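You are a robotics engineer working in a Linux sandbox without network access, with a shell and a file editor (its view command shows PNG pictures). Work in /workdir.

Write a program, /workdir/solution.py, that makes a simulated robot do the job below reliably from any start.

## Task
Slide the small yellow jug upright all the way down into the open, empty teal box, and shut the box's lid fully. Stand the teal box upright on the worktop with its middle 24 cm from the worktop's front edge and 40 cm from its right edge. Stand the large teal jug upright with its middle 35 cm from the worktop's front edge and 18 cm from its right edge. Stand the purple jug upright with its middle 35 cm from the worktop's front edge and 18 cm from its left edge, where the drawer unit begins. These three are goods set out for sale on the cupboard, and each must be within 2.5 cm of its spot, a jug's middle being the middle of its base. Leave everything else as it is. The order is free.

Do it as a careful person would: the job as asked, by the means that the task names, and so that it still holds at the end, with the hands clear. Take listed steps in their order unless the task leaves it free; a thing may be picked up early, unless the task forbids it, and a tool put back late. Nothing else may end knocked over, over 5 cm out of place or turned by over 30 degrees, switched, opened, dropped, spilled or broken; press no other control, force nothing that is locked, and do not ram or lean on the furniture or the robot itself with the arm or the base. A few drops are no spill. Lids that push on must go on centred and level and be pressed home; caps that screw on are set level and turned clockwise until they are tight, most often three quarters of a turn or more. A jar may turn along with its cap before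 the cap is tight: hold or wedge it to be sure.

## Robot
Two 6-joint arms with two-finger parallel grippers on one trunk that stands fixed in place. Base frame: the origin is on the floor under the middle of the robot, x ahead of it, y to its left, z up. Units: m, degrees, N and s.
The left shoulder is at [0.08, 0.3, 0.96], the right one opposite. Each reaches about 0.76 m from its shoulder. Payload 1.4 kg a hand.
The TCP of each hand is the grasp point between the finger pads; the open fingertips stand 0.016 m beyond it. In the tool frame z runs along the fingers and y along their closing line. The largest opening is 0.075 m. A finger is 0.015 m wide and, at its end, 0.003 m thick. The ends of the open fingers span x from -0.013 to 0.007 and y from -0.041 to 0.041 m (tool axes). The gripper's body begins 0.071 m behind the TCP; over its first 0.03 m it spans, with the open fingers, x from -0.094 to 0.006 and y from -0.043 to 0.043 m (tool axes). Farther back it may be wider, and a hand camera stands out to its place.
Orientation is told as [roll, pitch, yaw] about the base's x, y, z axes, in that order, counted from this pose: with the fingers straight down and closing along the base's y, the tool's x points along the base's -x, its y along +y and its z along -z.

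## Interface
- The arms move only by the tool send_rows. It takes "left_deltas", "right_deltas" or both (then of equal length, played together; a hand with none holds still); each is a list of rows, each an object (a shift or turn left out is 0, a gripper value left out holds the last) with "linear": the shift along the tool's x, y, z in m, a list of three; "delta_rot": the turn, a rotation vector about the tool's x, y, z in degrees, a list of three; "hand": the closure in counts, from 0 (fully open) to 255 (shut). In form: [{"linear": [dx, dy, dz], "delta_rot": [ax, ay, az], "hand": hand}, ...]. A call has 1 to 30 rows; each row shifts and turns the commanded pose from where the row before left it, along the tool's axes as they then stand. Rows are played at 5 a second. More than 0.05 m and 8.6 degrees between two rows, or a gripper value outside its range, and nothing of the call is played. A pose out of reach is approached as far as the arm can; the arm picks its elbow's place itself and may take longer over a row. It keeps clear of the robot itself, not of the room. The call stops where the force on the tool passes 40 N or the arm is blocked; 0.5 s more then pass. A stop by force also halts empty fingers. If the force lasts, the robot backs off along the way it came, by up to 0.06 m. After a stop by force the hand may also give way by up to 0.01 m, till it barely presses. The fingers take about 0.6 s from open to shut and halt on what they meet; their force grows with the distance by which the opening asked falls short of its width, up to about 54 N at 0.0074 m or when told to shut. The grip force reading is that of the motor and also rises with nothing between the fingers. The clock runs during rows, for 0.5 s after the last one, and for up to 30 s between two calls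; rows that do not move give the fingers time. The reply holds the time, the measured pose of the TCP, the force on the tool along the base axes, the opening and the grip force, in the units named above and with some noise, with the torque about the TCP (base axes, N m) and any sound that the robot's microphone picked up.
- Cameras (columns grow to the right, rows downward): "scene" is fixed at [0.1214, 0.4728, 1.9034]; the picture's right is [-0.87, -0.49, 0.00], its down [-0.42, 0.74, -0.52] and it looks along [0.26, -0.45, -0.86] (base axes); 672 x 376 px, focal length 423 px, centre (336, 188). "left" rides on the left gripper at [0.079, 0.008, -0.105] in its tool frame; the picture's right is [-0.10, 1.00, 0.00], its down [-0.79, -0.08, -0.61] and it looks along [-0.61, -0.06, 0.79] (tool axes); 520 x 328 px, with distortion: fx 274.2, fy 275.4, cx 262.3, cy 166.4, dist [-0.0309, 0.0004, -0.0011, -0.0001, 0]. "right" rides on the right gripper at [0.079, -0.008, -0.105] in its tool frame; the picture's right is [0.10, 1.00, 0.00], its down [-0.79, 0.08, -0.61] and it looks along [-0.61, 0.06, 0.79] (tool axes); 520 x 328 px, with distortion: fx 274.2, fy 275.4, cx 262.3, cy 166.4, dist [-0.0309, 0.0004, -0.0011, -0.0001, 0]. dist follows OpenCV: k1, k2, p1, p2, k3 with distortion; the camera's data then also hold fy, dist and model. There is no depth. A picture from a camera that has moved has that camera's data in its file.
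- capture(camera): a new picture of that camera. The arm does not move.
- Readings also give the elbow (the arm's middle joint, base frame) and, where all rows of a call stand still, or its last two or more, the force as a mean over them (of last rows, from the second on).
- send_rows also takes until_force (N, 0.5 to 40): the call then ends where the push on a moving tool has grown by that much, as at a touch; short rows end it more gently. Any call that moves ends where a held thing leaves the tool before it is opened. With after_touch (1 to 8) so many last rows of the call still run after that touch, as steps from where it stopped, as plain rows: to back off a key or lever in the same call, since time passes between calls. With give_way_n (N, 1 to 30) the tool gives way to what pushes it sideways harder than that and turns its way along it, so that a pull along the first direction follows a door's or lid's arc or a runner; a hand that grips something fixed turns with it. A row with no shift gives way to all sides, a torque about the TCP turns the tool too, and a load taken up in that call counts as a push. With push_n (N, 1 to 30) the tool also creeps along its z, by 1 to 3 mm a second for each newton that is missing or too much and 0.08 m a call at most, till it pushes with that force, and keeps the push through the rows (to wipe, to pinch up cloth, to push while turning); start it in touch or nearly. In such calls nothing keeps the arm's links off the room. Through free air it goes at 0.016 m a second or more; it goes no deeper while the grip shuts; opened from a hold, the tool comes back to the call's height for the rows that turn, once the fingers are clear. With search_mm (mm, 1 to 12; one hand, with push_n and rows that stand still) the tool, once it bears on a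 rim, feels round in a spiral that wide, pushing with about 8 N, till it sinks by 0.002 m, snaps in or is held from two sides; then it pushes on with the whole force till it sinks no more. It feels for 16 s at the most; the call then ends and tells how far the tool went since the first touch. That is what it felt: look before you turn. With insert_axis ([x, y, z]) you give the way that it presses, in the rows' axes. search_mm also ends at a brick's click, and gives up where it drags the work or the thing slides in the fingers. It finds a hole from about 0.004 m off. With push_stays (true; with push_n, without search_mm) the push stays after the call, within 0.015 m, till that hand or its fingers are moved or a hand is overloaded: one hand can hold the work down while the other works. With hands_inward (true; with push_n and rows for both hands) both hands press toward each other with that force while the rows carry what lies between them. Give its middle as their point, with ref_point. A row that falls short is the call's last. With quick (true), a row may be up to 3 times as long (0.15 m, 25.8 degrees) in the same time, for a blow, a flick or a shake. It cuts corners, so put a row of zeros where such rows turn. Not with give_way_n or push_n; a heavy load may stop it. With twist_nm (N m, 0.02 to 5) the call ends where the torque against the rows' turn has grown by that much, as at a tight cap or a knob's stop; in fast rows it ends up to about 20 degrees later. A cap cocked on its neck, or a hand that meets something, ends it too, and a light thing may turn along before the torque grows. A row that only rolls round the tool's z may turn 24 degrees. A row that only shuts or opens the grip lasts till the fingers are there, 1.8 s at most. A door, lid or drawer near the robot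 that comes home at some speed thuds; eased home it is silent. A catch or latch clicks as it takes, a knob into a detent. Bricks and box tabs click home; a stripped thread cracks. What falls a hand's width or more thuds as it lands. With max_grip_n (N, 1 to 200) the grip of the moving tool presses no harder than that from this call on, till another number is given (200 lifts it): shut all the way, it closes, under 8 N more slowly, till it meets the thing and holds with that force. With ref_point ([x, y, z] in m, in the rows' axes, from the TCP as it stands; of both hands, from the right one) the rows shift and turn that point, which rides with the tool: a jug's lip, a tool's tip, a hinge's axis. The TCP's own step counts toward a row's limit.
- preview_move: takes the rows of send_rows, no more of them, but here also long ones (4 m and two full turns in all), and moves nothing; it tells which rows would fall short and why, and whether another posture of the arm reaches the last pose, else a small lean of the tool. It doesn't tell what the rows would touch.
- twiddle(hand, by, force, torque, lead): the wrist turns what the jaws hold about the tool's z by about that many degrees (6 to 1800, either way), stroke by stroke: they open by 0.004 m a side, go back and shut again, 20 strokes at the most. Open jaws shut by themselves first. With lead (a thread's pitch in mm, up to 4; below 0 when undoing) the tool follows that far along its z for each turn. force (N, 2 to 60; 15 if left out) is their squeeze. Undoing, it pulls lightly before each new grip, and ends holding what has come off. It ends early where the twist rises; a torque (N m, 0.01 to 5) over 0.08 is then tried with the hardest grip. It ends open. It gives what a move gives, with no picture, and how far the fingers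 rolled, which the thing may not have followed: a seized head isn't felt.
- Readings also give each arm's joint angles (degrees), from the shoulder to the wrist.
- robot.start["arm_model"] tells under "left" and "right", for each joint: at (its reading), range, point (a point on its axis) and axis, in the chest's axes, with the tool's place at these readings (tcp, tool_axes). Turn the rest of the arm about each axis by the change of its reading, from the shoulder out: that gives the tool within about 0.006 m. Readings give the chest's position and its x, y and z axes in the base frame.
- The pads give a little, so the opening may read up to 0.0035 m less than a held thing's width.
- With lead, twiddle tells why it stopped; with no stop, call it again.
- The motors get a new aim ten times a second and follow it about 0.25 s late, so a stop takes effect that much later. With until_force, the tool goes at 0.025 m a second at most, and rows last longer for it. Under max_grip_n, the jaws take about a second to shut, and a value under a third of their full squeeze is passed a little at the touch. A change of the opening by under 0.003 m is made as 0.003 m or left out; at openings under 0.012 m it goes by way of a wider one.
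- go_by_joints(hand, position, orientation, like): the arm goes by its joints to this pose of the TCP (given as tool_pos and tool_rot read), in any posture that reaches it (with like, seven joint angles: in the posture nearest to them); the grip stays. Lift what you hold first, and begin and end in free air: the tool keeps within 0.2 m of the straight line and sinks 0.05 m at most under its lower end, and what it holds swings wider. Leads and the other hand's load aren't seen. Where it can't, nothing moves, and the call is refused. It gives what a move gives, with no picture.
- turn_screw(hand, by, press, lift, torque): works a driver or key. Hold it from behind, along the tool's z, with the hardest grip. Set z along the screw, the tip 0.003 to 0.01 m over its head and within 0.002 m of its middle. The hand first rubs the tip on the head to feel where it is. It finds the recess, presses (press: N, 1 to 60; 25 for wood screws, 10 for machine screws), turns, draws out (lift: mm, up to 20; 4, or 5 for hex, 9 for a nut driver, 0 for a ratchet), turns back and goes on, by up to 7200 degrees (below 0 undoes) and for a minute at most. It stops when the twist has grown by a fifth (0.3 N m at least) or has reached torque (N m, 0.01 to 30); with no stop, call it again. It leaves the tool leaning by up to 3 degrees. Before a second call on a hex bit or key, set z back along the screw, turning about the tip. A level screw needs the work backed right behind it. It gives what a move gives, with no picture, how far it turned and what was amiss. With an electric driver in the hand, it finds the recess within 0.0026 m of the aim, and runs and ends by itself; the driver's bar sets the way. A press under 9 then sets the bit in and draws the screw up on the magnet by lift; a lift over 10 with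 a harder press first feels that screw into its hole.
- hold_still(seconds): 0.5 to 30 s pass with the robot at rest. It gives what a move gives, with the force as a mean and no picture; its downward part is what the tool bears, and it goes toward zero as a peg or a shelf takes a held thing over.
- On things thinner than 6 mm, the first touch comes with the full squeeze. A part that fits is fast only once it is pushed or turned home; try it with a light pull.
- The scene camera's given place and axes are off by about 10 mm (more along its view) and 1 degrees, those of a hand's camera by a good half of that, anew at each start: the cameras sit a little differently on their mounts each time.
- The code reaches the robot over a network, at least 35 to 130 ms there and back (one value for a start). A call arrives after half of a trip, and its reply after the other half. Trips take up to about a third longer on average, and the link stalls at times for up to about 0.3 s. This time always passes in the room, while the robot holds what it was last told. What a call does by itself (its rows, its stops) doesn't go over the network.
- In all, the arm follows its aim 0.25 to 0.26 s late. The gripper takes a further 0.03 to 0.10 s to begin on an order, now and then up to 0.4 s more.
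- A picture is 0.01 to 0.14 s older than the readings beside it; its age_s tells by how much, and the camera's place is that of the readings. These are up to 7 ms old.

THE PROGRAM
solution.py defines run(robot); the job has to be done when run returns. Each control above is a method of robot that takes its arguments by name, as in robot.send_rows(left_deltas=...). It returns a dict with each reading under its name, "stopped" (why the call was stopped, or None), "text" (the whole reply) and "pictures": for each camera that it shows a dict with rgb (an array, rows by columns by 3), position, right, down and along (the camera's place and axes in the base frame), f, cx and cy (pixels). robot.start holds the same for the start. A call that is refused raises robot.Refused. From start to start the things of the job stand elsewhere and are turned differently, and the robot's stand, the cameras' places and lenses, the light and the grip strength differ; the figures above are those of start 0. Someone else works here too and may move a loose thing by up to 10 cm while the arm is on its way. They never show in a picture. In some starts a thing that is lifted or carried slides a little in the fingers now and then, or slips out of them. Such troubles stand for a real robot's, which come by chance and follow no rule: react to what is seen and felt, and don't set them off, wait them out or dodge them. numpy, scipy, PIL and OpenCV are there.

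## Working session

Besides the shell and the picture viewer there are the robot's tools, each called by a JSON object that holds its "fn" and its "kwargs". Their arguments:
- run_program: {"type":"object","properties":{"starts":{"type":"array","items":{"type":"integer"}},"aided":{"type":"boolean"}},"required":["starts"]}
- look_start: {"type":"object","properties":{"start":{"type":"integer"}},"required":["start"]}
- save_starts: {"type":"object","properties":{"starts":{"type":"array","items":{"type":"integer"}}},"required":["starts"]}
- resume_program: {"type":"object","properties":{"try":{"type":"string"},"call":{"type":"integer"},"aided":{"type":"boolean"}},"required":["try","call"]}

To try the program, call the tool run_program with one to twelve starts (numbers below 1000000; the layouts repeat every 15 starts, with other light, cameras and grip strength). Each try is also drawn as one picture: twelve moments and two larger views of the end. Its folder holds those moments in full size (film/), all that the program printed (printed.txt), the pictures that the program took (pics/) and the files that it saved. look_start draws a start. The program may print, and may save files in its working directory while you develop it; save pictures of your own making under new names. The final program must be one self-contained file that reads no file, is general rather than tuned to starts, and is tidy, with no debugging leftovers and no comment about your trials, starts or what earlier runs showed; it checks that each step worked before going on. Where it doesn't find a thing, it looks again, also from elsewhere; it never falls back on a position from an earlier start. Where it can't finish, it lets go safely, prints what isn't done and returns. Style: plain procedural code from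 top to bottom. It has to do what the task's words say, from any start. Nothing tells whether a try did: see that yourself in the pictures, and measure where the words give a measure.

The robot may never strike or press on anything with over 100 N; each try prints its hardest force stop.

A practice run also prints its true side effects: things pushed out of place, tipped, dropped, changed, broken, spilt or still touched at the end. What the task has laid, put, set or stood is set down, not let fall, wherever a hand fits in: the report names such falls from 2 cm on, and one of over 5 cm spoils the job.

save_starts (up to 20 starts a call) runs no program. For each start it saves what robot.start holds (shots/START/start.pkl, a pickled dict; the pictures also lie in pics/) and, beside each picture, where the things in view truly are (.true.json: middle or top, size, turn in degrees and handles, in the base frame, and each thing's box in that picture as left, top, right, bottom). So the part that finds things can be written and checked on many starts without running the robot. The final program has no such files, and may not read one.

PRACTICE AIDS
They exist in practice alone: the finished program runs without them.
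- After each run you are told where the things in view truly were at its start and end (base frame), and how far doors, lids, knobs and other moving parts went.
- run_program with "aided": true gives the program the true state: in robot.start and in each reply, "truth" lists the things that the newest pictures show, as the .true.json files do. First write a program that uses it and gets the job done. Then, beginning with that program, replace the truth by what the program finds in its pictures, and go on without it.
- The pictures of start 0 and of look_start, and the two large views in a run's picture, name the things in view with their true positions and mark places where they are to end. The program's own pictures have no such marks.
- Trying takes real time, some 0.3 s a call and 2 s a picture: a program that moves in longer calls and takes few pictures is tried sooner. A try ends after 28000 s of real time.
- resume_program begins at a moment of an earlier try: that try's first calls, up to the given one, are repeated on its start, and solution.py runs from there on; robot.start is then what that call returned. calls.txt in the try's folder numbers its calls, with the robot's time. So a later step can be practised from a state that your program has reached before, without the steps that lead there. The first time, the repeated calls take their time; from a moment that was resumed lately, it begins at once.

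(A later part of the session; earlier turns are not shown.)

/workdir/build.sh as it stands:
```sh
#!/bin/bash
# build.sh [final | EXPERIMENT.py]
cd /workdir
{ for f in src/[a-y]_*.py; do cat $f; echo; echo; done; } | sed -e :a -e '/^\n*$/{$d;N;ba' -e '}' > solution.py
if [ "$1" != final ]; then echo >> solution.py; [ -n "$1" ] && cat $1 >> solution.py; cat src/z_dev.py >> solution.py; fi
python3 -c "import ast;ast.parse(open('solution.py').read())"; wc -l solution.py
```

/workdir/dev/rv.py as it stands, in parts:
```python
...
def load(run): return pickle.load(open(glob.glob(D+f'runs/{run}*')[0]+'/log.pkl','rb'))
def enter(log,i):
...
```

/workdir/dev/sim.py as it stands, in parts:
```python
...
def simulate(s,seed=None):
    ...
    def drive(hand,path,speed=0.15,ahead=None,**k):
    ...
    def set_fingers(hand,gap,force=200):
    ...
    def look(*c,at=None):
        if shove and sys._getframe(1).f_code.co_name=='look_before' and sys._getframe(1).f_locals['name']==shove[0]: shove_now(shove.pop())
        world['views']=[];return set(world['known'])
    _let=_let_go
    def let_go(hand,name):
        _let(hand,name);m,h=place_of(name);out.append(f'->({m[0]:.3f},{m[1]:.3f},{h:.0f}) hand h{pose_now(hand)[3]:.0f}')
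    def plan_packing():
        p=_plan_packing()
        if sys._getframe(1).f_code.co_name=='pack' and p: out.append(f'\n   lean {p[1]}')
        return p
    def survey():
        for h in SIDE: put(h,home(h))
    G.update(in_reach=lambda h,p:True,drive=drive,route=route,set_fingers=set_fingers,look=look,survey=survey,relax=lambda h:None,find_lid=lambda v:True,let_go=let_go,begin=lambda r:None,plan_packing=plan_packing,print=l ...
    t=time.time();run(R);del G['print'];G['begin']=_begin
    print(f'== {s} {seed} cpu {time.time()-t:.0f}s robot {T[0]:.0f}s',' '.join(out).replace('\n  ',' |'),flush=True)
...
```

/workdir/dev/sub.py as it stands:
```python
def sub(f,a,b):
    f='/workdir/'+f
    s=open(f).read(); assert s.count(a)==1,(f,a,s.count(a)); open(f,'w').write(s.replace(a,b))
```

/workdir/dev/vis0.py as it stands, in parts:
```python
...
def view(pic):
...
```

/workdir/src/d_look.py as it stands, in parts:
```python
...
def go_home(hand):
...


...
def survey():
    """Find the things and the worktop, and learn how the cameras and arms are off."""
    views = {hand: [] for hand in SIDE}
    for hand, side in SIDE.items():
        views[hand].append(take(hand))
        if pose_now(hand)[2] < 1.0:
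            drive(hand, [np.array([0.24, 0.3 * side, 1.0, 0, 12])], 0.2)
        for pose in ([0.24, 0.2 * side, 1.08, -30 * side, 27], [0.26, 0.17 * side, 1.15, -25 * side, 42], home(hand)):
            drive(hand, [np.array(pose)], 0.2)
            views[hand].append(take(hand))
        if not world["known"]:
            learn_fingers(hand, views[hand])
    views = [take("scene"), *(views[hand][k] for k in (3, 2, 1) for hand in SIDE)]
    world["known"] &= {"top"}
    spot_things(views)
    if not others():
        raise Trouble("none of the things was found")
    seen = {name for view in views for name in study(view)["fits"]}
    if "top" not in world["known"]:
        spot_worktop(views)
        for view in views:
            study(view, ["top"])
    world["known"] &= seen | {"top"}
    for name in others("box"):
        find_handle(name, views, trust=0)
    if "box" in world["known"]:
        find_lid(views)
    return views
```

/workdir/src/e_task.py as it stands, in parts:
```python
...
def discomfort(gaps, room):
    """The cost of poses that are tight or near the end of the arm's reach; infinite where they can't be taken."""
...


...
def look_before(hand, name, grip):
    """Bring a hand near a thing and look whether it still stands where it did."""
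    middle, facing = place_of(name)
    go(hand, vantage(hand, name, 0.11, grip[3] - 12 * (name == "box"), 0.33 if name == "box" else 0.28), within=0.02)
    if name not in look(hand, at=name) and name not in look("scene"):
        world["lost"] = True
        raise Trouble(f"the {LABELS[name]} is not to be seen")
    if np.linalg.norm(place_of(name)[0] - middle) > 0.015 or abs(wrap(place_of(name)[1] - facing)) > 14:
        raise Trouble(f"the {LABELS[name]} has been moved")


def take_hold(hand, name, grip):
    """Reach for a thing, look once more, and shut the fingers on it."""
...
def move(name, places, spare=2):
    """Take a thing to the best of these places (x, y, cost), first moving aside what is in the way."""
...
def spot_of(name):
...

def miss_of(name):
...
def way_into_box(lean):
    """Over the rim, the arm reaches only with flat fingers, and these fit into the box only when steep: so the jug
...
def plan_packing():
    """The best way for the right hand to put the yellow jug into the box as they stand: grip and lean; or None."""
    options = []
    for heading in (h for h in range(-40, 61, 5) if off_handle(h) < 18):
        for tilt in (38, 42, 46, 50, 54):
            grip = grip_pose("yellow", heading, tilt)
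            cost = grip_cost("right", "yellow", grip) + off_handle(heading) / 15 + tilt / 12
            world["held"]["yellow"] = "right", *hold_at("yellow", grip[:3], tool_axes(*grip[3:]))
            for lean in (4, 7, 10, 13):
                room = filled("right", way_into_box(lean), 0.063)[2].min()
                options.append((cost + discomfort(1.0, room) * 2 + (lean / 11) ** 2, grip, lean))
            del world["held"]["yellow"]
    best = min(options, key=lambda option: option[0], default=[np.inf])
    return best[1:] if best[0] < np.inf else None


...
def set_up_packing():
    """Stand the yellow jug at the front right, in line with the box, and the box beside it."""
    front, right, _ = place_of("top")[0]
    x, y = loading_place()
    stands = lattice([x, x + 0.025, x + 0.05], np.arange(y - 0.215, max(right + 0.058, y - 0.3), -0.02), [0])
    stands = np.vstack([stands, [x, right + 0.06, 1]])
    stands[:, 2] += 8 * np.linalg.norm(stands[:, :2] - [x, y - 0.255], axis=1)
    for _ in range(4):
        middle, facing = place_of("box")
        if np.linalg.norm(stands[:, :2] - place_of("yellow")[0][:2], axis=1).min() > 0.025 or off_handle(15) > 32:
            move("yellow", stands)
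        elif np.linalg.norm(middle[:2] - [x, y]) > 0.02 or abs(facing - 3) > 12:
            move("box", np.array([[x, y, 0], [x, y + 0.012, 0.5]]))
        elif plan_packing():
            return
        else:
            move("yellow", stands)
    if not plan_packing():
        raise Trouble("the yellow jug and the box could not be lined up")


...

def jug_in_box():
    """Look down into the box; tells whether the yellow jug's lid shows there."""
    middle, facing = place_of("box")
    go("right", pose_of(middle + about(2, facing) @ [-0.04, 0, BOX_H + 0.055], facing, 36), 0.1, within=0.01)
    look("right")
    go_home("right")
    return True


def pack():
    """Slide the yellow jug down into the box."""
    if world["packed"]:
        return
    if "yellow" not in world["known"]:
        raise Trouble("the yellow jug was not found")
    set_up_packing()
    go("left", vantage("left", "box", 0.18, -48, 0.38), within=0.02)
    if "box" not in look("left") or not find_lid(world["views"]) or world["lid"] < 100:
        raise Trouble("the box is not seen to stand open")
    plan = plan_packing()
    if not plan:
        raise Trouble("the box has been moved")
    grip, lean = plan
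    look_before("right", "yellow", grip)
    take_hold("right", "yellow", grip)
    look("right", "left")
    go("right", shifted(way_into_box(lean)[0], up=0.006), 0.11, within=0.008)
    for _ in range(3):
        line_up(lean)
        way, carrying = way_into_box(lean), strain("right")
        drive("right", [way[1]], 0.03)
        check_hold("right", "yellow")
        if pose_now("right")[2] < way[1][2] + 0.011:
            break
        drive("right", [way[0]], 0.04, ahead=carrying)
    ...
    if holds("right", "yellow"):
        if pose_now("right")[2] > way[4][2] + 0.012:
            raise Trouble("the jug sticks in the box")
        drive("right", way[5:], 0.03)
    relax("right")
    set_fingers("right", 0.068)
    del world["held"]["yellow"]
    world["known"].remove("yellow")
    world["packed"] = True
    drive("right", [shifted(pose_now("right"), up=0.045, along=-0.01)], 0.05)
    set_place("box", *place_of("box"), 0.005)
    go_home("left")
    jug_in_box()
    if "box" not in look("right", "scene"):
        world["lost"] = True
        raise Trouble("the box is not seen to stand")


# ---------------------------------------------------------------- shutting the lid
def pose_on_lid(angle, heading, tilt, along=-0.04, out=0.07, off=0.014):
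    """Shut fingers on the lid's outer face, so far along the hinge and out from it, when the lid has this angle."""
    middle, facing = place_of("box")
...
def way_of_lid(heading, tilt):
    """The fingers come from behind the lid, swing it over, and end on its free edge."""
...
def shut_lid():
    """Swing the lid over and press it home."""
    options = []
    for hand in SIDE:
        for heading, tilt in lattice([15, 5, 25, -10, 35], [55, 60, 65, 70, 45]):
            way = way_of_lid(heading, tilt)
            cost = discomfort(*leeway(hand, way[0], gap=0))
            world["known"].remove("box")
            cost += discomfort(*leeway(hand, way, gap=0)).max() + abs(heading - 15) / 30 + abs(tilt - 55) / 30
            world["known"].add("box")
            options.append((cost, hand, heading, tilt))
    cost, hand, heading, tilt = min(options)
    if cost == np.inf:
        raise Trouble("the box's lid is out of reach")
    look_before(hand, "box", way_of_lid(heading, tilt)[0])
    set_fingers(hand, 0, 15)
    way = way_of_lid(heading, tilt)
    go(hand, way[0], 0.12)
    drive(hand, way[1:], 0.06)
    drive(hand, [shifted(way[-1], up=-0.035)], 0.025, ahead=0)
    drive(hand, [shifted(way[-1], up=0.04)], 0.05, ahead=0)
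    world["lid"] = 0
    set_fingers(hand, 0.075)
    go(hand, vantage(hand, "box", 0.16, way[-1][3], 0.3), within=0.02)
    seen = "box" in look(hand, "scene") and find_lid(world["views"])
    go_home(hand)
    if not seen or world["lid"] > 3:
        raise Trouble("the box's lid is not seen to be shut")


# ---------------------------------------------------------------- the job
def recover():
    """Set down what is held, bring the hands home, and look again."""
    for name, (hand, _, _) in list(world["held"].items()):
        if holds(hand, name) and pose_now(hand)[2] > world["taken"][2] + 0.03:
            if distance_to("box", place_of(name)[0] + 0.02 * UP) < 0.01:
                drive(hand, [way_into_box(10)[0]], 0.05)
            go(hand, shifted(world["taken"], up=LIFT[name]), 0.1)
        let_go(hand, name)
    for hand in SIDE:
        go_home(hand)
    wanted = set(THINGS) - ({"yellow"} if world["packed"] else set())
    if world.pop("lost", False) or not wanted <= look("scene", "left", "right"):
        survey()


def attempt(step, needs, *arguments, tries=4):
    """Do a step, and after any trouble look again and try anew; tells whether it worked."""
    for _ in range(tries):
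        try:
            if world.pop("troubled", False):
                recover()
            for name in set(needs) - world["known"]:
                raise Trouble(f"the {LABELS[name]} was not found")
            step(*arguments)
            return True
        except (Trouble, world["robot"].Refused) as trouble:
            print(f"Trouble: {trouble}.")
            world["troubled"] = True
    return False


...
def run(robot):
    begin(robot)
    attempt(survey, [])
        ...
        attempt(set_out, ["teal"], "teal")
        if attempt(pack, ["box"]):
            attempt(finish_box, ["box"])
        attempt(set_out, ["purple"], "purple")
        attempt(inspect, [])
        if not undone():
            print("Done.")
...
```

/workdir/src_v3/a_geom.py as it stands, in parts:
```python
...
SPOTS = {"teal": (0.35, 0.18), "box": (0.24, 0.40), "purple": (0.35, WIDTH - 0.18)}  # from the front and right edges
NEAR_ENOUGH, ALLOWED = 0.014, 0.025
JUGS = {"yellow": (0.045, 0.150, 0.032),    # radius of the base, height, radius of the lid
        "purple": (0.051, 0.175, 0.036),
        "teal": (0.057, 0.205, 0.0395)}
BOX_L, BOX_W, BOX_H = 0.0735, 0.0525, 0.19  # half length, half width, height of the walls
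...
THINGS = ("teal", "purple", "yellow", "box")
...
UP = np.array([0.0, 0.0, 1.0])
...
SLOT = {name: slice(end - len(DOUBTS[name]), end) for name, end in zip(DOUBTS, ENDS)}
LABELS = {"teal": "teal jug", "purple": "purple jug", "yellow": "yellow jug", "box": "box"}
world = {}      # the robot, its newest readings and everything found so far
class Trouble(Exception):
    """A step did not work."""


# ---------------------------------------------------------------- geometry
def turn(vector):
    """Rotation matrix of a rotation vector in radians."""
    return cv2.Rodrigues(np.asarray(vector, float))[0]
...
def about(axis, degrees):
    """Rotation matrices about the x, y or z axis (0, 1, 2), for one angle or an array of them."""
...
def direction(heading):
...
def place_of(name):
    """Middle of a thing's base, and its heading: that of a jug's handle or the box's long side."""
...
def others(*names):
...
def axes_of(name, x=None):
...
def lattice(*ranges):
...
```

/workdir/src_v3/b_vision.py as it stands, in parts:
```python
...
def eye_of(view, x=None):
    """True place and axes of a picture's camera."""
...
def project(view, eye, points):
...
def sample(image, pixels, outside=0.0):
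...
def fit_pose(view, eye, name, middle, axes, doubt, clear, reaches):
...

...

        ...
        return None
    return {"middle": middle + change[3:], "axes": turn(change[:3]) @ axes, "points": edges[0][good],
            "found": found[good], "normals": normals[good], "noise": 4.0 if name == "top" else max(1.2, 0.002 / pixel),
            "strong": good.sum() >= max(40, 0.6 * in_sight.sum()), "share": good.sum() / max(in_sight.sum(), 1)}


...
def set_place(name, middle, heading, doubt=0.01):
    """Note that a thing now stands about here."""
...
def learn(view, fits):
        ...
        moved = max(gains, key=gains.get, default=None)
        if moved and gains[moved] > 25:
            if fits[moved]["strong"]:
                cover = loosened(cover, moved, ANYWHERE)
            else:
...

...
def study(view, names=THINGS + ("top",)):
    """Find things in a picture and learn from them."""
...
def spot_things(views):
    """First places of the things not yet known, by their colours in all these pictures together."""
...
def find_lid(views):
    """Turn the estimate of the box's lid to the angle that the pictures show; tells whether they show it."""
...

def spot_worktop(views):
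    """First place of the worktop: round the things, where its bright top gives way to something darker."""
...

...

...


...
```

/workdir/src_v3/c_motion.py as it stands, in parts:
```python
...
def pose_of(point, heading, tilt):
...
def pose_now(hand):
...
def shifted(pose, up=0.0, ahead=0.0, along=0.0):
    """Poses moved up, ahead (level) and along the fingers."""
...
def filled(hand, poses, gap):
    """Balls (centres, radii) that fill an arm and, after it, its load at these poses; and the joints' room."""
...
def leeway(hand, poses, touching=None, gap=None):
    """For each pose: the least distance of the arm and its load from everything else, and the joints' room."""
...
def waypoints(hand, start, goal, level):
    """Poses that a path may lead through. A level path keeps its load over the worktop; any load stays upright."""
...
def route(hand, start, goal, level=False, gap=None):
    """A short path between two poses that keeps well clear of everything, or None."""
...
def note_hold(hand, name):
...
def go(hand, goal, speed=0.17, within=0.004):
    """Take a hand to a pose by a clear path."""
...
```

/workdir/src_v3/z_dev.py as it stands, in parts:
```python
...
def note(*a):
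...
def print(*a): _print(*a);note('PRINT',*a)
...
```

View /workdir/z.png

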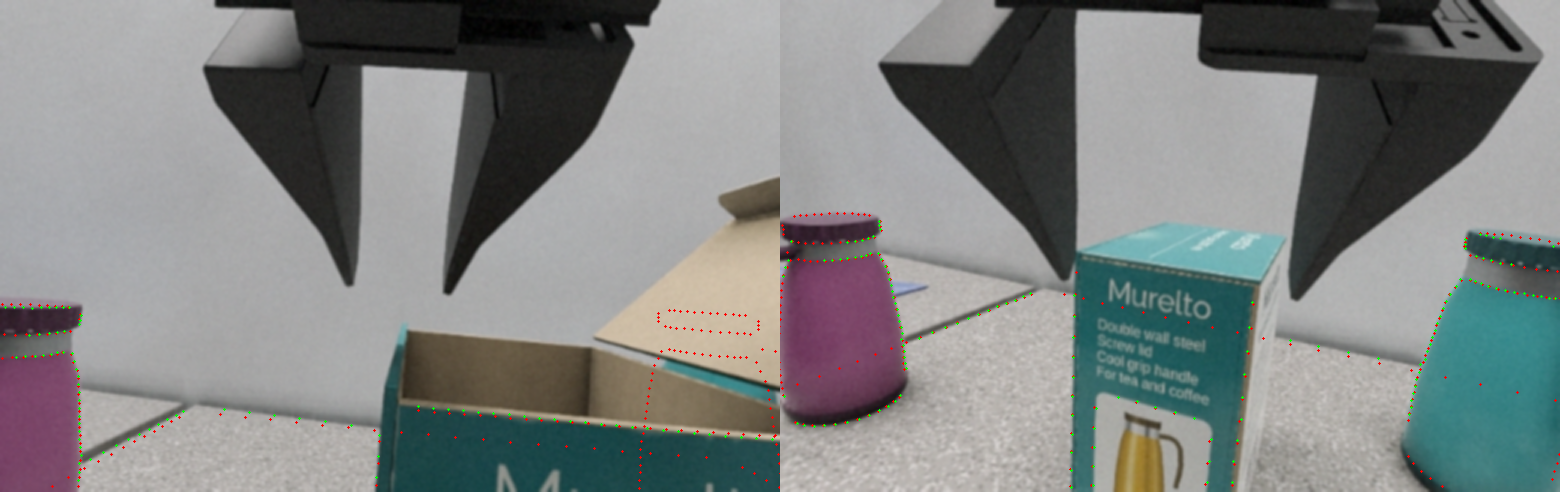

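```bash
cd /workdir/dev && cat > nr.py <<'EOF'
from rv import *
log=load('020_start223')
v=enter(log,26);study(v);note_hold('right','yellow')
print([ (n,place_of(n)[0].round(3),round(place_of(n)[1])) for n in others()])
for lean in (4,7,10,13):
    goal=shifted(way_into_box(lean)[0],up=0.006);a=pose_now('right')
    t=time.time();p=route('right',a,goal)
    nodes=waypoints('right',a,goal,False);g,r=leeway('right',nodes)
    print(lean,a.round(3),goal.round(3),np.round(leeway('right',np.array([a,goal])),3).tolist(),p and np.round(p,3).tolist(),((g>0.012)&(r>3)).sum(),round(time.time()-t,1))
EOF
OMP_NUM_THREADS=1 python3 nr.py; grep -A8 "^LOOK 3[3-5]" ../runs/020_start223/log.txt | grep -E " r[0-9]{2} " | cut -c1-120
```

```text
[('teal', array([ 0.765, -0.278,  0.87 ]), -174), ('purple', array([0.48 , 0.307, 0.87 ]), -177), ('yellow', array([ 0.494, -0.383,  0.88 ]), -165), ('box', array([ 0.501, -0.129,  0.87 ]), 0)]
4 [ 0.493 -0.384  1.03  14.778 53.728] [ 0.493 -0.129  1.233 -0.169 56.437] [[0.095, 0.017], [62.336, -25.483]] None 994 7.7
7 [ 0.493 -0.384  1.03  14.778 53.728] [ 0.485 -0.129  1.234 -0.169 59.437] [[0.095, 0.018], [62.336, -0.451]] None 1057 9.0
10 [ 0.493 -0.384  1.03  14.778 53.728] [ 0.477 -0.129  1.236 -0.169 62.437] [[0.095, 0.018], [62.336, 20.429]] [[0.407, -0.342, 1.063, 13.652, 55.129], [0.38, -0.33, 1.075, 10.738, 55.631], [0.349, -0.251, 1.134, 7.749, 58.131], [0.317, -0.189, 1.217, 4.812, 61.647], [0.374, -0.117, 1.241, -4.212, 62.437], [0.477, -0.129, 1.236, -0.169, 62.437]] 1117 7.5
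13 [ 0.493 -0.384  1.03  14.778 53.728] [ 0.469 -0.129  1.237 -0.169 65.437] [[0.095, 0.019], [62.336, 31.751]] [[0.407, -0.342, 1.063, 13.652, 55.603], [0.38, -0.33, 1.075, 10.738, 56.275], [0.349, -0.251, 1.134, 7.749, 59.623], [0.309, -0.189, 1.218, 4.812, 64.379], [0.366, -0.117, 1.242, -4.212, 65.437], [0.469, -0.129, 1.237, -0.169, 65.437]] 1194 7.0
  #142 t204 r27 (0.470,-0.127,1.243,1.3,62.0) F-3,-1,-6 g62.9/59  S0.0,0.9,-3.8,-1.8,0.7,-0.1
```

```bash
cd /workdir/dev && cat > fin.py <<'EOF'
# last estimate: top error and each thing's estimated miss (mm)
from rv import *
for a in sys.argv[1:]:
  for r in sorted(glob.glob(f'/workdir/runs/{a}*')):
    s=int(r.split('start')[-1]);log=pickle.load(open(r+'/log.pkl','rb'));v=enter(log,len(log)-1)
    print(s,'top',((place_of('top')[0][:2]-[FRONT[s%15],MID[s%15]-.4])*1000).round().astype(int),*[f"{n[:2]}{((place_of(n)[0]-spot_of(n))[:2]*1000).round().astype(int)}" for n in SPOTS if n in world['known']])
EOF
python3 fin.py 020; sed -n '/^LOOK 32/,/^LOOK 36/p' ../runs/020_start220/log.txt | cut -c1-140
```

```text
212 top [-4  0] te[ 2 -3] bo[-2 -4] pu[0 4]
213 top [ 5 -5] te[3 4] bo[2 4] pu[2 3]
214 top [-3 -1] te[ 4 -5] bo[ 1 -1] pu[2 3]
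215 top [ 1 -3] te[3 1] bo[6 2] pu[-1  1]
216 top [-1 -6] te[ 1 -6] bo[4 3] pu[ 2 -4]
217 top [-3 -1] te[ 5 -6] bo[0 1] pu[1 3]
218 top [-3 -2] te[2 0] bo[ 2 -3] pu[1 3]
219 top [ 6 -3] te[ 2 -4] bo[0 4] pu[3 5]
220 top [-9 -6] te[ 5 -3] bo[-14  -3] pu[-1  2]
221 top [1 1] te[ 2 -8] bo[-4  3] pu[ 0 -2]
222 top [1 1] te[ 5 -4] bo[-1  2] pu[3 5]
223 top [-3 -3] te[ 2 -7] bo[2 2] pu[2 4]
LOOK 32 l bo59/94 to41/100 |
  #135 t197 l3 (0.265,-0.091,1.056,-12.0,41.6) F-0,2,-1 g30.3/0  S-0.2,0.7,-1.1,0.8,-0.4,-0.3
  #136 t201 l11 (0.414,-0.075,1.097,-0.1,58.0) F-5,10,-6 g30.3/0  S-0.0,1.2,-1.2,0.2,-0.1,0.0
  #137 t202 l1 (0.417,-0.076,1.093,-0.1,58.0) F-3,5,-4 g30.3/0  S-0.0,1.0,-1.3,0.1,0.1,0.2
LOOK 33 l bo35/100 to15/100 |
  #139 t204 l7 (0.432,-0.080,1.045,-0.2,57.8) F5,-11,4 g30.3/0  S0.0,-0.7,0.1,-0.1,0.4,0.3
  #140 t205 l1 (0.430,-0.078,1.052,-0.4,58.0) F2,-5,2 g30.3/0  S0.1,-1.0,0.5,-0.1,0.3,0.3
  #141 t206 l3 (0.429,-0.076,1.051,-0.7,58.2) F2,-5,2 g2.4/56  S0.1,-0.2,-1.1,0.9,0.3,-0.1
  #142 t208 l4 (0.426,-0.073,1.055,-0.6,56.8) F-4,6,-6 g2.4/57  S-0.0,0.1,-1.8,0.1,-0.3,-0.0
  #143 t209 l1 (0.426,-0.074,1.056,-0.8,56.8) F-4,8,-7 g2.4/56  S-0.1,0.1,-1.9,-1.2,-0.9,-0.0
  #144 t210 l1 (0.428,-0.075,1.056,-0.7,57.0) F-3,2,-3 g2.4/56  S-0.1,-0.6,-1.0,-2.8,-1.4,-0.1
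  #145 t210 l1 (0.428,-0.076,1.057,-0.8,57.2) F2,-3,-0 g2.4/55  S-0.0,-1.1,-0.3,-3.9,-1.8,-0.3
  #146 t214 l16 (0.575,0.041,1.067,5.4,59.5) F-8,6,-8 g2.2/55  S0.2,-0.1,-1.4,-2.1,-1.2,0.0
  #147 t215 l1 (0.574,0.042,1.067,5.1,59.9) F9,-8,3 g2.2/56  S0.1,-1.2,-0.1,-1.8,-1.8,0.3
  #148 t216 l1 (0.571,0.045,1.067,5.2,60.2) F7,-6,-0 g2.2/56  S0.0,-1.6,0.3,-1.2,-2.0,0.5
  #149 t218 l5 (0.571,0.044,1.065,4.9,61.5) F2,-4,7 g2.2/56  S0.0,0.8,1.0,-0.1,-0.2,-0.1
  #150 t218 l1 (0.571,0.044,1.066,4.9,61.6) F3,-2,3 g2.2/56  S-0.0,0.3,-0.3,0.2,-0.1,-0.1
  #151 t220 l3 (0.571,0.044,1.066,4.9,61.6) F1,-1,1 g30.3/0  S0.0,0.2,-0.2,0.2,0.0,-0.0
  #152 t222 l6 (0.559,0.044,1.110,4.5,61.7) F-8,8,-7 g30.3/0  S-0.4,0.5,-0.5,0.6,-0.7,-0.4
  #153 t225 l15 (0.241,0.301,1.117,-11.7,31.9) F-0,-2,-4 g30.3/0  S-0.3,-0.2,-0.5,0.3,-0.1,-0.3
  #154 t227 l3 (0.240,0.301,1.118,-11.5,32.2) F0,-1,-0 g74.6/0  S-0.4,0.0,-0.4,0.2,-0.2,-0.1
LOOK 34 l te25/86 pu64/85 bo61/90 to54/98 | bo(0.585,-0.009,0.870,5,t0)
LOOK 35 s te32/82 pu71/77 bo82/78 to92/98 |
  #158 t231 r12 (0.401,-0.043,1.053,8.8,40.6) F-3,-4,-3 g74.8/0  S0.2,0.3,-0.7,-0.1,0.5,0.1
LOOK 36 r te58/84 bo59/94 to22/96 |
```

```bash
cd /workdir/dev && cat > gn.py <<'EOF'
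from rv import *
src=open(D+'src/b_vision.py').read()
src=src.replace('        if moved and gains[moved] > 25:\n','        if moved and gains[moved] > 25:\n            print("   ",moved,round(gains[moved]),fits[moved]["strong"],len(fits[moved]["points"]),round(fits[moved]["sight"],2),round(np.linalg.norm(fits[moved]["middle"]-place_of(moved)[0]),3))\n').replace('"strong": good.sum()','"sight":in_sight.mean(),"strong": good.sum()')
exec(src,study.__globals__);G=study.__globals__
for run,idx in (('020_start222',(33,34,37,38)),('020_start217',(21,)),('019_start209',(34,)),('019_start210',(15,)),('020_start220',(34,))):
    log=load(run)
    for i in idx: print(run,i);v=enter(log,i);G['study'](v)
EOF
OMP_NUM_THREADS=1 python3 gn.py
```

```text
020_start222 33
    purple 42 True 41 0.48 0.056
020_start222 34
    purple 34 True 70 1.0 0.038
020_start222 37
    teal 28 True 45 0.71 0.049
020_start222 38
    teal 31 True 81 1.0 0.026
020_start217 21
    box 1056 True 57 0.46 0.086
019_start209 34
    box 124 True 93 1.0 0.056
019_start210 15
    box 931 True 81 0.86 0.022
020_start220 34
```

```bash
cd /workdir/dev && python3 - <<'EOF'
from sub import sub
A,B,C,D,E=('src/%s.py'%n for n in ('a_geom','b_vision','c_motion','d_look','e_task'))
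sub(A,'''    """A step did not work."""
''','''    """A step did not work."""


class Lost(Trouble):
    """A thing is not where it was expected, and has to be sought."""
''')
sub(B,'''    return {"middle": middle + change[3:], "axes": turn(change[:3]) @ axes, "points": edges[0][good],
            "found": found[good], "normals": normals[good], "noise": 4.0 if name == "top" else max(1.2, 0.002 / pixel),
            "strong": good.sum() >= max(40, 0.6 * in_sight.sum()), "share": good.sum() / max(in_sight.sum(), 1)}
''','''    share, column = good.sum() / max(in_sight.sum(), 1), project(view, eye, middle + change[3:] + 0.1 * UP)[0]
    return {"points": edges[0][good], "found": found[good], "normals": normals[good], "share": share,
            "noise": 4.0 if name == "top" else max(1.2, 0.002 / pixel),
            "strong": good.sum() >= 40 and share >= 0.6 and 0.08 < column / clear.shape[1] < 0.92}
''')
sub(B,'''def spot_worktop(views):''','''def shows_jug_in_box(view):
    """Tells whether the yellow jug's lid stands out in the box, as a disc more ochre than the card behind it."""
    _, height, lid = JUGS["yellow"]
    centres = lattice(np.arange(-0.03, 0.041, 0.003), [-0.006, 0, 0.006], [height + 0.004])

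    def ochre(radius):
        arcs = centres[:, None] + radius * direction(np.linspace(-60, 60, 13))
        colours = sample(view["image"], project(view, eye_of(view), place_of("box")[0] + arcs @ axes_of("box").T))
        return (colours[..., 0] - colours[..., 2]) / (colours.mean(-1) + 0.12)

    return np.median(ochre(lid - 0.007) - ochre(lid + 0.007), axis=1).max() > 0.11


def spot_worktop(views):''')
sub(D,'''    world["known"] &= {"top"}
    spot_things(views)
    if not others():
        raise Trouble("none of the things was found")
    seen = {name for view in views for name in study(view)["fits"]}
''','''    seen = {name for view in views for name in study(view)["fits"]}
    world["known"] &= seen | {"top"}
    spot_things(views)
    if not others():
        raise Lost("none of the things was found")
    spotted = others(*seen)
    seen |= {name for view in views for name in study(view, spotted)["fits"]}
''')
sub(D,'''        find_lid(views)
    return views
''','''        find_lid(views)
''')
sub(E,'''        world["lost"] = True
        raise Trouble(f"the {LABELS[name]} is not to be seen")''','''        raise Lost(f"the {LABELS[name]} is not to be seen")''')
sub(E,'''        world["lost"] = True
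        raise Trouble(f"the {LABELS[name]} is not to be seen where it was set down")''','''        raise Lost(f"the {LABELS[name]} is not to be seen where it was set down")''')
sub(E,'''def plan_packing():
    """The best way for the right hand to put the yellow jug into the box as they stand: grip and lean; or None."""
''','''def best_lean():
    """For the yellow jug as it is held: the cost of the easiest way into the box, and its lean."""
    rooms = {lean: filled("right", way_into_box(lean), 0.063)[2].min() for lean in (4, 7, 10, 13)}
    return min((2 * discomfort(1.0, room) + (lean / 11) ** 2, -lean) for lean, room in rooms.items()) * np.array([1, -1])


def plan_packing():
    """The best grip for the right hand to put the yellow jug into the box as they stand, or None."""
''')
sub(E,'''            for lean in (4, 7, 10, 13):
                room = filled("right", way_into_box(lean), 0.063)[2].min()
                options.append((cost + discomfort(1.0, room) * 2 + (lean / 11) ** 2, grip, lean))
            del world["held"]["yellow"]
    best = min(options, key=lambda option: option[0], default=[np.inf])
    return best[1:] if best[0] < np.inf else None
''','''            options.append((cost + best_lean()[0], grip))
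            del world["held"]["yellow"]
    cost, grip = min(options, key=lambda option: option[0], default=(np.inf, None))
    return grip if cost < np.inf else None
''')
sub(E,'''    rooms = {lean: filled("right", way_into_box(lean), 0.063)[2].min() for lean in (4, 7, 10, 13)}
    return min((2 * discomfort(1.0, room) + (lean / 11) ** 2, -lean) for lean, room in rooms.items()) * np.array([1, -1])
''','''    leans = np.array([16, 13, 10, 7, 4])
    rooms = np.array([filled("right", way_into_box(lean), 0.063)[2].min() for lean in leans])
    costs = 2 * discomfort(1.0, rooms) + (leans / 11) ** 2
    return costs.min(), leans[costs.argmin()]
''')
sub(E,'''        elif plan_packing():
            return
        else:
            move("yellow", stands)
    if not plan_packing():
''','''        elif plan_packing() is not None:
            return
        else:
            move("yellow", stands)
    if plan_packing() is None:
''')
sub(E,'''def jug_in_box():
    """Look down into the box; tells whether the yellow jug's lid shows there."""
    middle, facing = place_of("box")
    go("right", pose_of(middle + about(2, facing) @ [-0.04, 0, BOX_H + 0.055], facing, 36), 0.1, within=0.01)
    look("right")
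    go_home("right")
    return True


def pack():
    """Slide the yellow jug down into the box."""
    if world["packed"]:
        return
    if "yellow" not in world["known"]:
        raise Trouble("the yellow jug was not found")
    set_up_packing()
''','''def look_into_box():
    """Make sure from above that the yellow jug stands down in the box."""
    for _ in range(2):
        middle, facing = place_of("box")
        views = [pose_of(middle + about(2, facing) @ [-0.04, 0, BOX_H + 0.055], facing, tilt) for tilt in (36, 44)]
        go("right", views[int(leeway("right", views[0])[1] < 6)], 0.1, within=0.01)
        if "box" in look("right") and shows_jug_in_box(world["views"][0]):
            world["packed"] = True
            break
    go_home("right")
    if not world["packed"]:
        raise Lost("the yellow jug is neither in the box nor to be seen elsewhere")


def slide_into_box():
    """Take the yellow jug over the box, slide it down and let it go."""
    set_up_packing()
''')
sub(E,'''    plan = plan_packing()
    if not plan:
        raise Trouble("the box has been moved")
    grip, lean = plan
    look_before("right", "yellow", grip)
    take_hold("right", "yellow", grip)
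    look("right", "left")
''','''    grip = plan_packing()
    if grip is None:
        raise Trouble("the box has been moved")
    look_before("right", "yellow", grip)
    take_hold("right", "yellow", grip)
    look("right", "left")
    lean = best_lean()[1]
''')
sub(E,'''    world["packed"] = True
    drive("right", [shifted(pose_now("right"), up=0.045, along=-0.01)], 0.05)
    set_place("box", *place_of("box"), 0.005)
    go_home("left")
    jug_in_box()
    if "box" not in look("right", "scene"):
        world["lost"] = True
        raise Trouble("the box is not seen to stand")
''','''    drive("right", [shifted(pose_now("right"), up=0.045, along=-0.01)], 0.05)
    set_place("box", *place_of("box"), 0.005)
    go_home("left")


def pack():
    """Put the yellow jug into the box. If it is nowhere to be seen, it may be in there already."""
    if "yellow" in world["known"]:
        slide_into_box()
    if not world["packed"]:
        look_into_box()
''')
sub(E,'''    set_fingers(hand, 0, 15)
    way = way_of_lid(heading, tilt)
    go(hand, way[0], 0.12)
    drive(hand, way[1:], 0.06)
''','''    set_fingers(hand, 0, 15)
    middle, way = place_of("box")[0], way_of_lid(heading, tilt)
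    go(hand, way[0], 0.12)
    look(hand, "scene")
    if np.linalg.norm(place_of("box")[0] - middle) > 0.01 or miss_of("box") > NEAR_ENOUGH + 0.004:
        raise Trouble("the box has been moved")
    drive(hand, way[1:], 0.06)
''')
sub(E,'''def recover():
    """Set down''','''def recover(trouble):
    """Set down''')
sub(E,'''    wanted = set(THINGS) - ({"yellow"} if world["packed"] else set())
    if world.pop("lost", False) or not wanted <= look("scene", "left", "right"):
''','''    if isinstance(trouble, Lost) or not set(others()) <= look("scene", "left", "right"):
''')
sub(E,'''            if world.pop("troubled", False):
                recover()
            for name in set(needs) - world["known"]:
                raise Trouble(f"the {LABELS[name]} was not found")
''','''            if "trouble" in world:
                recover(world.pop("trouble"))
            for name in set(needs) - world["known"]:
                raise Lost(f"the {LABELS[name]} was not found")
''')
sub(E,'''            world["troubled"] = True
''','''            world["trouble"] = trouble
''')
sub(E,'''        if attempt(pack, ["box"]):
            attempt(finish_box, ["box"])
        attempt(set_out, ["purple"], "purple")
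''','''        attempt(pack, ["box"])
        attempt(set_out, ["purple"], "purple")
        if world["packed"]:
            attempt(finish_box, ["box"])
''')
s=open('sim.py').read()
s=s.replace("""        if sys._getframe(1).f_code.co_name=='pack' and p: out.append(f'\\n   lean {p[1]}')
""","").replace("find_lid=lambda v:True,","find_lid=lambda v:True,shows_jug_in_box=lambda v:True,").replace("world['views']=[];","world['views']=[0];")
open('sim.py','w').write(s)
EOF
grep -n '"middle"\]\|"axes"\]' ../src/*.py; (OMP_NUM_THREADS=1 python3 sim.py 0 1 2 3 4 6 7 8 > /tmp/s1.txt 2>&1 & OMP_NUM_THREADS=1 python3 sim.py 5 9 10 11 12 13 14 > /tmp/s2.txt 2>&1; wait); cat /tmp/s1.txt /tmp/s2.txt | sed -E 's/->\([^)]*\) hand h-?[0-9]+//g; s/\(route ([0-9]) g([0-9]+)\)/r\1g\2/g' | cut -c1-330
```

```text
== 0 None cpu 9s robot 130s  | r:teal h0 t62   | r:yellow h10 t55   | l:box h-0 t58   | r:yellow h10 t50 r7g18  | l:purple h0 t62   | r:box h5 t58   | lid right h15.0 t70.0 c0.8  | Done.
== 1 None cpu 8s robot 138s  | r:teal h0 t62   | r:yellow h20 t63   | l:box h-0 t58   | r:yellow h5 t50 r5g18  | l:purple h0 t62   | l:box h5 t58   | lid right h15.0 t70.0 c0.8  | Done.
== 2 None cpu 11s robot 135s  | r:teal h0 t62   | r:yellow h0 t45   | l:box h-0 t58   | r:yellow h10 t50 r6g18  | l:purple h-0 t62   | l:box h5 t65   | lid right h15.0 t70.0 c0.8  | Done.
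== 3 None cpu 11s robot 137s  | r:teal h-0 t62   | r:yellow h60 t45   | l:box h0 t58   | r:yellow h5 t50 r6g18  | l:purple h0 t62   | l:box h5 t65   | lid right h15.0 t70.0 c0.8  | Done.
== 4 None cpu 11s robot 131s  | r:teal h-0 t62   | r:yellow h-0 t45   | l:box h-0 t58   | r:yellow h10 t50 r6g18  | l:purple h0 t62   | r:box h5 t58   | lid right h15.0 t70.0 c0.8  | Done.
== 6 None cpu 11s robot 135s  | r:teal h-0 t62   | r:yellow h20 t45   | l:box h-0 t65   | r:yellow h5 t54 r5g18  | l:purple h-0 t62   | r:box h5 t65   | lid right h15.0 t70.0 c0.8  | Done.
== 7 None cpu 9s robot 131s  | r:teal h-0 t62   | r:yellow h10 t45  r3g22  | l:box h0 t58   | r:yellow h5 t50 r6g18  | l:purple h-0 t62   | r:box h5 t65   | lid right h15.0 t70.0 c0.8  | Done.
== 8 None cpu 9s robot 133s  | r:teal h-0 t62   | r:yellow h10 t45   | l:box h-0 t58   | r:yellow h10 t50 r6g18  | l:purple h-0 t62   | l:box h5 t58   | lid right h15.0 t70.0 c0.8  | Done.
== 5 None cpu 71s robot 143s r3g26  | r:teal h0 t62   | r:yellow h-40 t45  r3g14 r3g23 r3g22 r4g28 r4g36 r4g30 r5g27 r5g30 (noroute 9s) r6g9 (noroute 9s) (noroute 9s) r3g27 r5g30  | l:purple h0 t62  r3g22  | l:box h-0 t58   | r:yellow h10 t50 r6g18  | l:purple h0 t62   | r:box h5 t58   | lid right h15.0 t70.0 c0.8  | Done.
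== 9 None cpu 9s robot 132s  | r:teal h-0 t62   | r:yellow h-0 t45   | l:box h-0 t58   | r:yellow h10 t50 r6g18  | l:purple h-0 t62   | r:box h5 t58   | lid right h15.0 t70.0 c0.8  | Done.
== 10 None cpu 8s robot 135s r3g23  | r:teal h-0 t62   | r:yellow h40 t45   | l:box h-0 t58   | r:yellow h15 t50 r6g18  | l:purple h0 t62   | l:box h5 t58   | lid right h15.0 t70.0 c0.8  | Done.
== 11 None cpu 12s robot 132s  | r:teal h0 t62   | r:yellow h-0 t45   | l:box h0 t58   | r:yellow h15 t50 r6g18  | l:purple h0 t62   | r:box h5 t58   | lid right h15.0 t70.0 c0.8  | Done.
== 12 None cpu 12s robot 134s r3g40  | r:teal h-0 t62   | r:yellow h-40 t45   | l:box h0 t65   | r:yellow h15 t50 r6g18  | l:purple h-0 t62   | r:box h5 t58   | lid right h15.0 t70.0 c0.8  | Done.
== 13 None cpu 11s robot 136s  | r:teal h0 t62   | r:yellow h20 t45   | l:box h-0 t65   | r:yellow h10 t54 r6g18  | l:purple h0 t62   | r:box h5 t65   | lid right h15.0 t70.0 c0.8  | Done.
== 14 None cpu 11s robot 135s  | r:teal h-0 t62   | r:yellow h70 t55   | l:box h0 t65   | r:yellow h15 t54 r6g18  | l:purple h0 t62   | r:box h5 t65   | lid right h15.0 t70.0 c0.8  | Done.
```

```bash
cd /workdir && cd dev && python3 - <<'EOF'
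from sub import sub
E='src/e_task.py'
sub(E,'''    middle, way = place_of("box")[0], way_of_lid(heading, tilt)
    go(hand, way[0], 0.12)
    look(hand, "scene")
    if np.linalg.norm(place_of("box")[0] - middle) > 0.01 or miss_of("box") > NEAR_ENOUGH + 0.004:
        raise Trouble("the box has been moved")
''','''    middle, way = place_of("box")[0], way_of_lid(heading, tilt)
    go(hand, way[0], 0.12)
    look(hand, "scene")
    if np.linalg.norm(place_of("box")[0] - middle) > 0.01:
        raise Trouble("the box has been moved")
    if world["lid"] > 100 and miss_of("box") > NEAR_ENOUGH + 0.004:
        raise Trouble("the box is no longer on its spot")
''')
EOF
cd .. && sed -n '/^def best_lean/,/^def loading_place/p;/^def look_into_box/,/^# ---.*shutting/p;/^def recover/,$p' src/e_task.py
cat > exp/rare.py <<'EOF'
# forced troubles: the first look into the box fails; the box's estimate is put off before the lid; the purple jug's too
_sj=shows_jug_in_box;_cnt=[0]
def shows_jug_in_box(v):
    r=_sj(v);_cnt[0]+=1;note('SHOWS',r);return r and _cnt[0]>2
_sl=shut_lid;_once=[1]
def shut_lid():
    if _once: _once.pop();world['x'][SLOT['box']][:2]+=[-0.05,0.05]
    _sl()
_so=set_out;_once2=[1]
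def set_out(name):
    if name=='purple' and _once2: _once2.pop();world['x'][SLOT['purple']][:2]+=[0.02,-0.08]
    _so(name)
EOF
./build.sh exp/rare.py
```

```text
def best_lean():
    """For the yellow jug as it is held: the cost of the easiest way into the box, and its lean."""
    leans = np.array([16, 13, 10, 7, 4])
    rooms = np.array([filled("right", way_into_box(lean), 0.063)[2].min() for lean in leans])
    costs = 2 * discomfort(1.0, rooms) + (leans / 11) ** 2
    return costs.min(), leans[costs.argmin()]


def plan_packing():
    """The best grip for the right hand to put the yellow jug into the box as they stand, or None."""
    options = []
    for heading in (h for h in range(-40, 61, 5) if off_handle(h) < 18):
        for tilt in (38, 42, 46, 50, 54):
            grip = grip_pose("yellow", heading, tilt)
            cost = grip_cost("right", "yellow", grip) + off_handle(heading) / 15 + tilt / 12
            world["held"]["yellow"] = "right", *hold_at("yellow", grip[:3], tool_axes(*grip[3:]))
            options.append((cost + best_lean()[0], grip))
            del world["held"]["yellow"]
    cost, grip = min(options, key=lambda option: option[0], default=(np.inf, None))
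    return grip if cost < np.inf else None


def loading_place():
def look_into_box():
    """Make sure from above that the yellow jug stands down in the box."""
    for _ in range(2):
        middle, facing = place_of("box")
        views = [pose_of(middle + about(2, facing) @ [-0.04, 0, BOX_H + 0.055], facing, tilt) for tilt in (36, 44)]
        go("right", views[int(leeway("right", views[0])[1] < 6)], 0.1, within=0.01)
        if "box" in look("right") and shows_jug_in_box(world["views"][0]):
            world["packed"] = True
            break
    go_home("right")
    if not world["packed"]:
        raise Lost("the yellow jug is neither in the box nor to be seen elsewhere")


def slide_into_box():
    """Take the yellow jug over the box, slide it down and let it go."""
    set_up_packing()
    go("left", vantage("left", "box", 0.18, -48, 0.38), within=0.02)
    if "box" not in look("left") or not find_lid(world["views"]) or world["lid"] < 100:
        raise Trouble("the box is not seen to stand open")
    grip = plan_packing()
    if grip is None:
        raise Trouble("the box has been moved")
    look_before("right", "yellow", grip)
    take_hold("right", "yellow", grip)
    look("right", "left")
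    lean = best_lean()[1]
    go("right", shifted(way_into_box(lean)[0], up=0.006), 0.11, within=0.008)
    for _ in range(3):
        line_up(lean)
        way, carrying = way_into_box(lean), strain("right")
        drive("right", [way[1]], 0.03)
        check_hold("right", "yellow")
        if pose_now("right")[2] < way[1][2] + 0.011:
            break
        drive("right", [way[0]], 0.04, ahead=carrying)
    else:
        raise Trouble("the jug does not go in past the box's rim")
    drive("right", way[2:5], 0.05)
    if holds("right", "yellow"):
        if pose_now("right")[2] > way[4][2] + 0.012:
            raise Trouble("the jug sticks in the box")
        drive("right", way[5:], 0.03)
    relax("right")
    set_fingers("right", 0.068)
    del world["held"]["yellow"]
    world["known"].remove("yellow")
    drive("right", [shifted(pose_now("right"), up=0.045, along=-0.01)], 0.05)
    set_place("box", *place_of("box"), 0.005)
    go_home("left")


def pack():
    """Put the yellow jug into the box. If it is nowhere to be seen, it may be in there already."""
    if "yellow" in world["known"]:
        slide_into_box()
    if not world["packed"]:
        look_into_box()


# ---------------------------------------------------------------- shutting the lid
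def recover(trouble):
    """Set down what is held, bring the hands home, and look again."""
    for name, (hand, _, _) in list(world["held"].items()):
        if holds(hand, name) and pose_now(hand)[2] > world["taken"][2] + 0.03:
            if distance_to("box", place_of(name)[0] + 0.02 * UP) < 0.01:
                drive(hand, [way_into_box(10)[0]], 0.05)
            go(hand, shifted(world["taken"], up=LIFT[name]), 0.1)
        let_go(hand, name)
    for hand in SIDE:
        go_home(hand)
    if isinstance(trouble, Lost) or not set(others()) <= look("scene", "left", "right"):
        survey()


def attempt(step, needs, *arguments, tries=4):
    """Do a step, and after any trouble look again and try anew; tells whether it worked."""
    for _ in range(tries):
        try:
            if "trouble" in world:
                recover(world.pop("trouble"))
            for name in set(needs) - world["known"]:
                raise Lost(f"the {LABELS[name]} was not found")
            step(*arguments)
            return True
        except (Trouble, world["robot"].Refused) as trouble:
            print(f"Trouble: {trouble}.")
            world["trouble"] = trouble
    return False


def finish_box():
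    """The box is held by its rim, so it goes to its spot before its lid is shut."""
    if world["lid"] > 100:
        set_out("box")
    if world["lid"] > 3:
        shut_lid()


def inspect():
    """Look at everything once more, with the hands clear."""
    for hand in SIDE:
        go_home(hand)
    if not set(SPOTS) <= look("scene", "left", "right"):
        survey()
    elif world["lid"] < 100:
        find_lid(world["views"])


def undone():
    """What is still amiss, in words."""
    faults = [] if world["packed"] else ["the yellow jug is not in the box"]
    if world["lid"] > 3:
        faults.append("the box's lid is not shut")
    for name in SPOTS:
        if not {name, "top"} <= world["known"]:
            faults.append(f"the {LABELS[name]} is not seen to stand on the worktop")
        elif miss_of(name) > ALLOWED - 0.005:
            faults.append(f"the {LABELS[name]} is {100 * miss_of(name):.1f} cm from its spot")
    return faults


def run(robot):
    begin(robot)
    attempt(survey, [])
    for _ in range(2):
        attempt(set_out, ["teal"], "teal")
        attempt(pack, ["box"])
        attempt(set_out, ["purple"], "purple")
        if world["packed"]:
            attempt(finish_box, ["box"])
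        attempt(inspect, [])
        if not undone():
            print("Done.")
            return
    print("Not done: " + "; ".join(undone()) + ".")
1690 solution.py
```

{"fn": "run_program", "kwargs": {"starts": [224,225,226]}}

```text
start 224: the program ran to its end; ended at 302 s after 219 calls; force stops 0; side effects: none; picture: runs/021_start224/film.png
truly, at the start (base frame, m): small vacuum jug middle [0.57, -0.142, 0.945], turned -97.0 degrees; small jug box middle [0.582, 0.012, 0.966], turned -180.0 degrees; store cupboard worktop top [0.698, -0.05, 0.87], turned -90.0 degrees; small jug box lid middle [0.582, -0.076, 1.103], turned to 133.6 degrees (shut 0.0, open 170.0); large vacuum jug middle [0.526, -0.316, 0.972], turned -180.0 degrees; medium vacuum jug middle [0.501, 0.155, 0.957], turned -180.0 degrees; medium jug lid middle [0.517, 0.155, 1.04], turned 180.0 degrees; large jug lid middle [0.542, -0.316, 1.07], turned 180.0 degrees; small jug lid middle [0.572, -0.126, 1.015], turned -97.0 degrees; right store cupboard door middle [0.447, -0.249, 0.491], turned to 0.0 degrees (shut 0.0, open 108.0); left store cupboard door middle [0.447, 0.149, 0.491], turned to 0.0 degrees (shut 0.0, open 108.0)
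truly, at the end (base frame, m): small jug box middle [0.655, -0.047, 0.966], turned -170.0 degrees; small jug box lid middle [0.655, -0.046, 1.061], turned to -0.0 degrees (shut 0.0, open 170.0); large vacuum jug middle [0.749, -0.272, 0.972], turned -180.0 degrees; medium vacuum jug middle [0.746, 0.164, 0.957], turned -179.0 degrees
truly, parts that move: small jug box lid turns from 0 (shut) to 170 (open) degrees: 133.6 at the start, -0 to 170 on the way, -0 at the end; right store cupboard door turns from 0 (shut) to 108 (open) degrees: 0 at the start, 0 to 0 on the way, 0 at the end; left store cupboard door turns from 0 (shut) to 108 (open) degrees: 0 at the start, 0 to 0 on the way, 0 at the end
Trouble: the yellow jug is neither in the box nor to be seen elsewhere.
Trouble: the purple jug has been moved.
Trouble: the box has been moved.
Done.

start 225: the program ran to its end; ended at 293 s after 217 calls; force stops 0; side effects: none; picture: runs/021_start225/film.png
truly, at the start (base frame, m): small vacuum jug middle [0.49, -0.094, 0.945], turned 151.0 degrees; small jug box middle [0.541, 0.079, 0.966], turned -180.0 degrees; store cupboard worktop top [0.598, -0.05, 0.87], turned -90.0 degrees; small jug box lid middle [0.541, -0.009, 1.103], turned to 133.6 degrees (shut 0.0, open 170.0); large vacuum jug middle [0.401, -0.329, 0.972], turned -180.0 degrees; medium vacuum jug middle [0.467, 0.274, 0.957], turned -180.0 degrees; medium jug lid middle [0.483, 0.274, 1.04], turned 180.0 degrees; large jug lid middle [0.417, -0.329, 1.07], turned 180.0 degrees; small jug lid middle [0.504, -0.102, 1.015], turned 151.0 degrees
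truly, at the end (base frame, m): small jug box middle [0.554, -0.05, 0.966], turned -179.0 degrees; small jug box lid middle [0.554, -0.048, 1.061], turned to -0.0 degrees (shut 0.0, open 170.0); large vacuum jug middle [0.649, -0.273, 0.972], turned 179.0 degrees; medium vacuum jug middle [0.649, 0.172, 0.957], turned -178.0 degrees; large jug lid middle [0.665, -0.273, 1.07], turned 179.0 degrees
truly, parts that move: small jug box lid turns from 0 (shut) to 170 (open) degrees: 133.6 at the start, -0 to 157 on the way, -0 at the end
Trouble: the yellow jug is neither in the box nor to be seen elsewhere.
Trouble: the purple jug has been moved.
Trouble: the box has been moved.
Done.

start 226: the program ran to its end; ended at 300 s after 225 calls; force stops 0; side effects: none; picture: runs/021_start226/film.png
truly, at the start (base frame, m): small vacuum jug middle [0.585, 0.03, 0.945], turned -33.0 degrees; small jug box middle [0.624, 0.188, 0.966], turned -180.0 degrees; small jug box lid middle [0.624, 0.1, 1.103], turned to 133.6 degrees (shut 0.0, open 170.0); large vacuum jug middle [0.514, -0.27, 0.972], turned -180.0 degrees; medium vacuum jug middle [0.515, 0.32, 0.957], turned -180.0 degrees; medium jug lid middle [0.531, 0.32, 1.04], turned 180.0 degrees; large jug lid middle [0.53, -0.27, 1.07], turned 180.0 degrees; small jug lid middle [0.571, 0.039, 1.015], turned -33.0 degrees; right store cupboard door middle [0.397, -0.199, 0.491], turned to 0.0 degrees (shut 0.0, open 108.0); left store cupboard door middle [0.397, 0.199, 0.491], turned to 0.0 degrees (shut 0.0, open 108.0)
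truly, at the end (base frame, m): small jug box middle [0.606, -0.001, 0.966], turned -176.0 degrees; small jug box lid middle [0.606, 0.001, 1.061], turned to -0.0 degrees (shut 0.0, open 170.0); large vacuum jug middle [0.697, -0.222, 0.972], turned 180.0 degrees; medium vacuum jug middle [0.7, 0.224, 0.957], turned -179.0 degrees
truly, parts that move: small jug box lid turns from 0 (shut) to 170 (open) degrees: 133.6 at the start, -0 to 170 on the way, -0 at the end; right store cupboard door turns from 0 (shut) to 108 (open) degrees: 0 at the start, 0 to 0 on the way, 0 at the end; left store cupboard door turns from 0 (shut) to 108 (open) degrees: 0 at the start, 0 to 0 on the way, 0 at the end
Trouble: the yellow jug is neither in the box nor to be seen elsewhere.
Trouble: the purple jug has been moved.
Trouble: the box has been moved.
Done.
```

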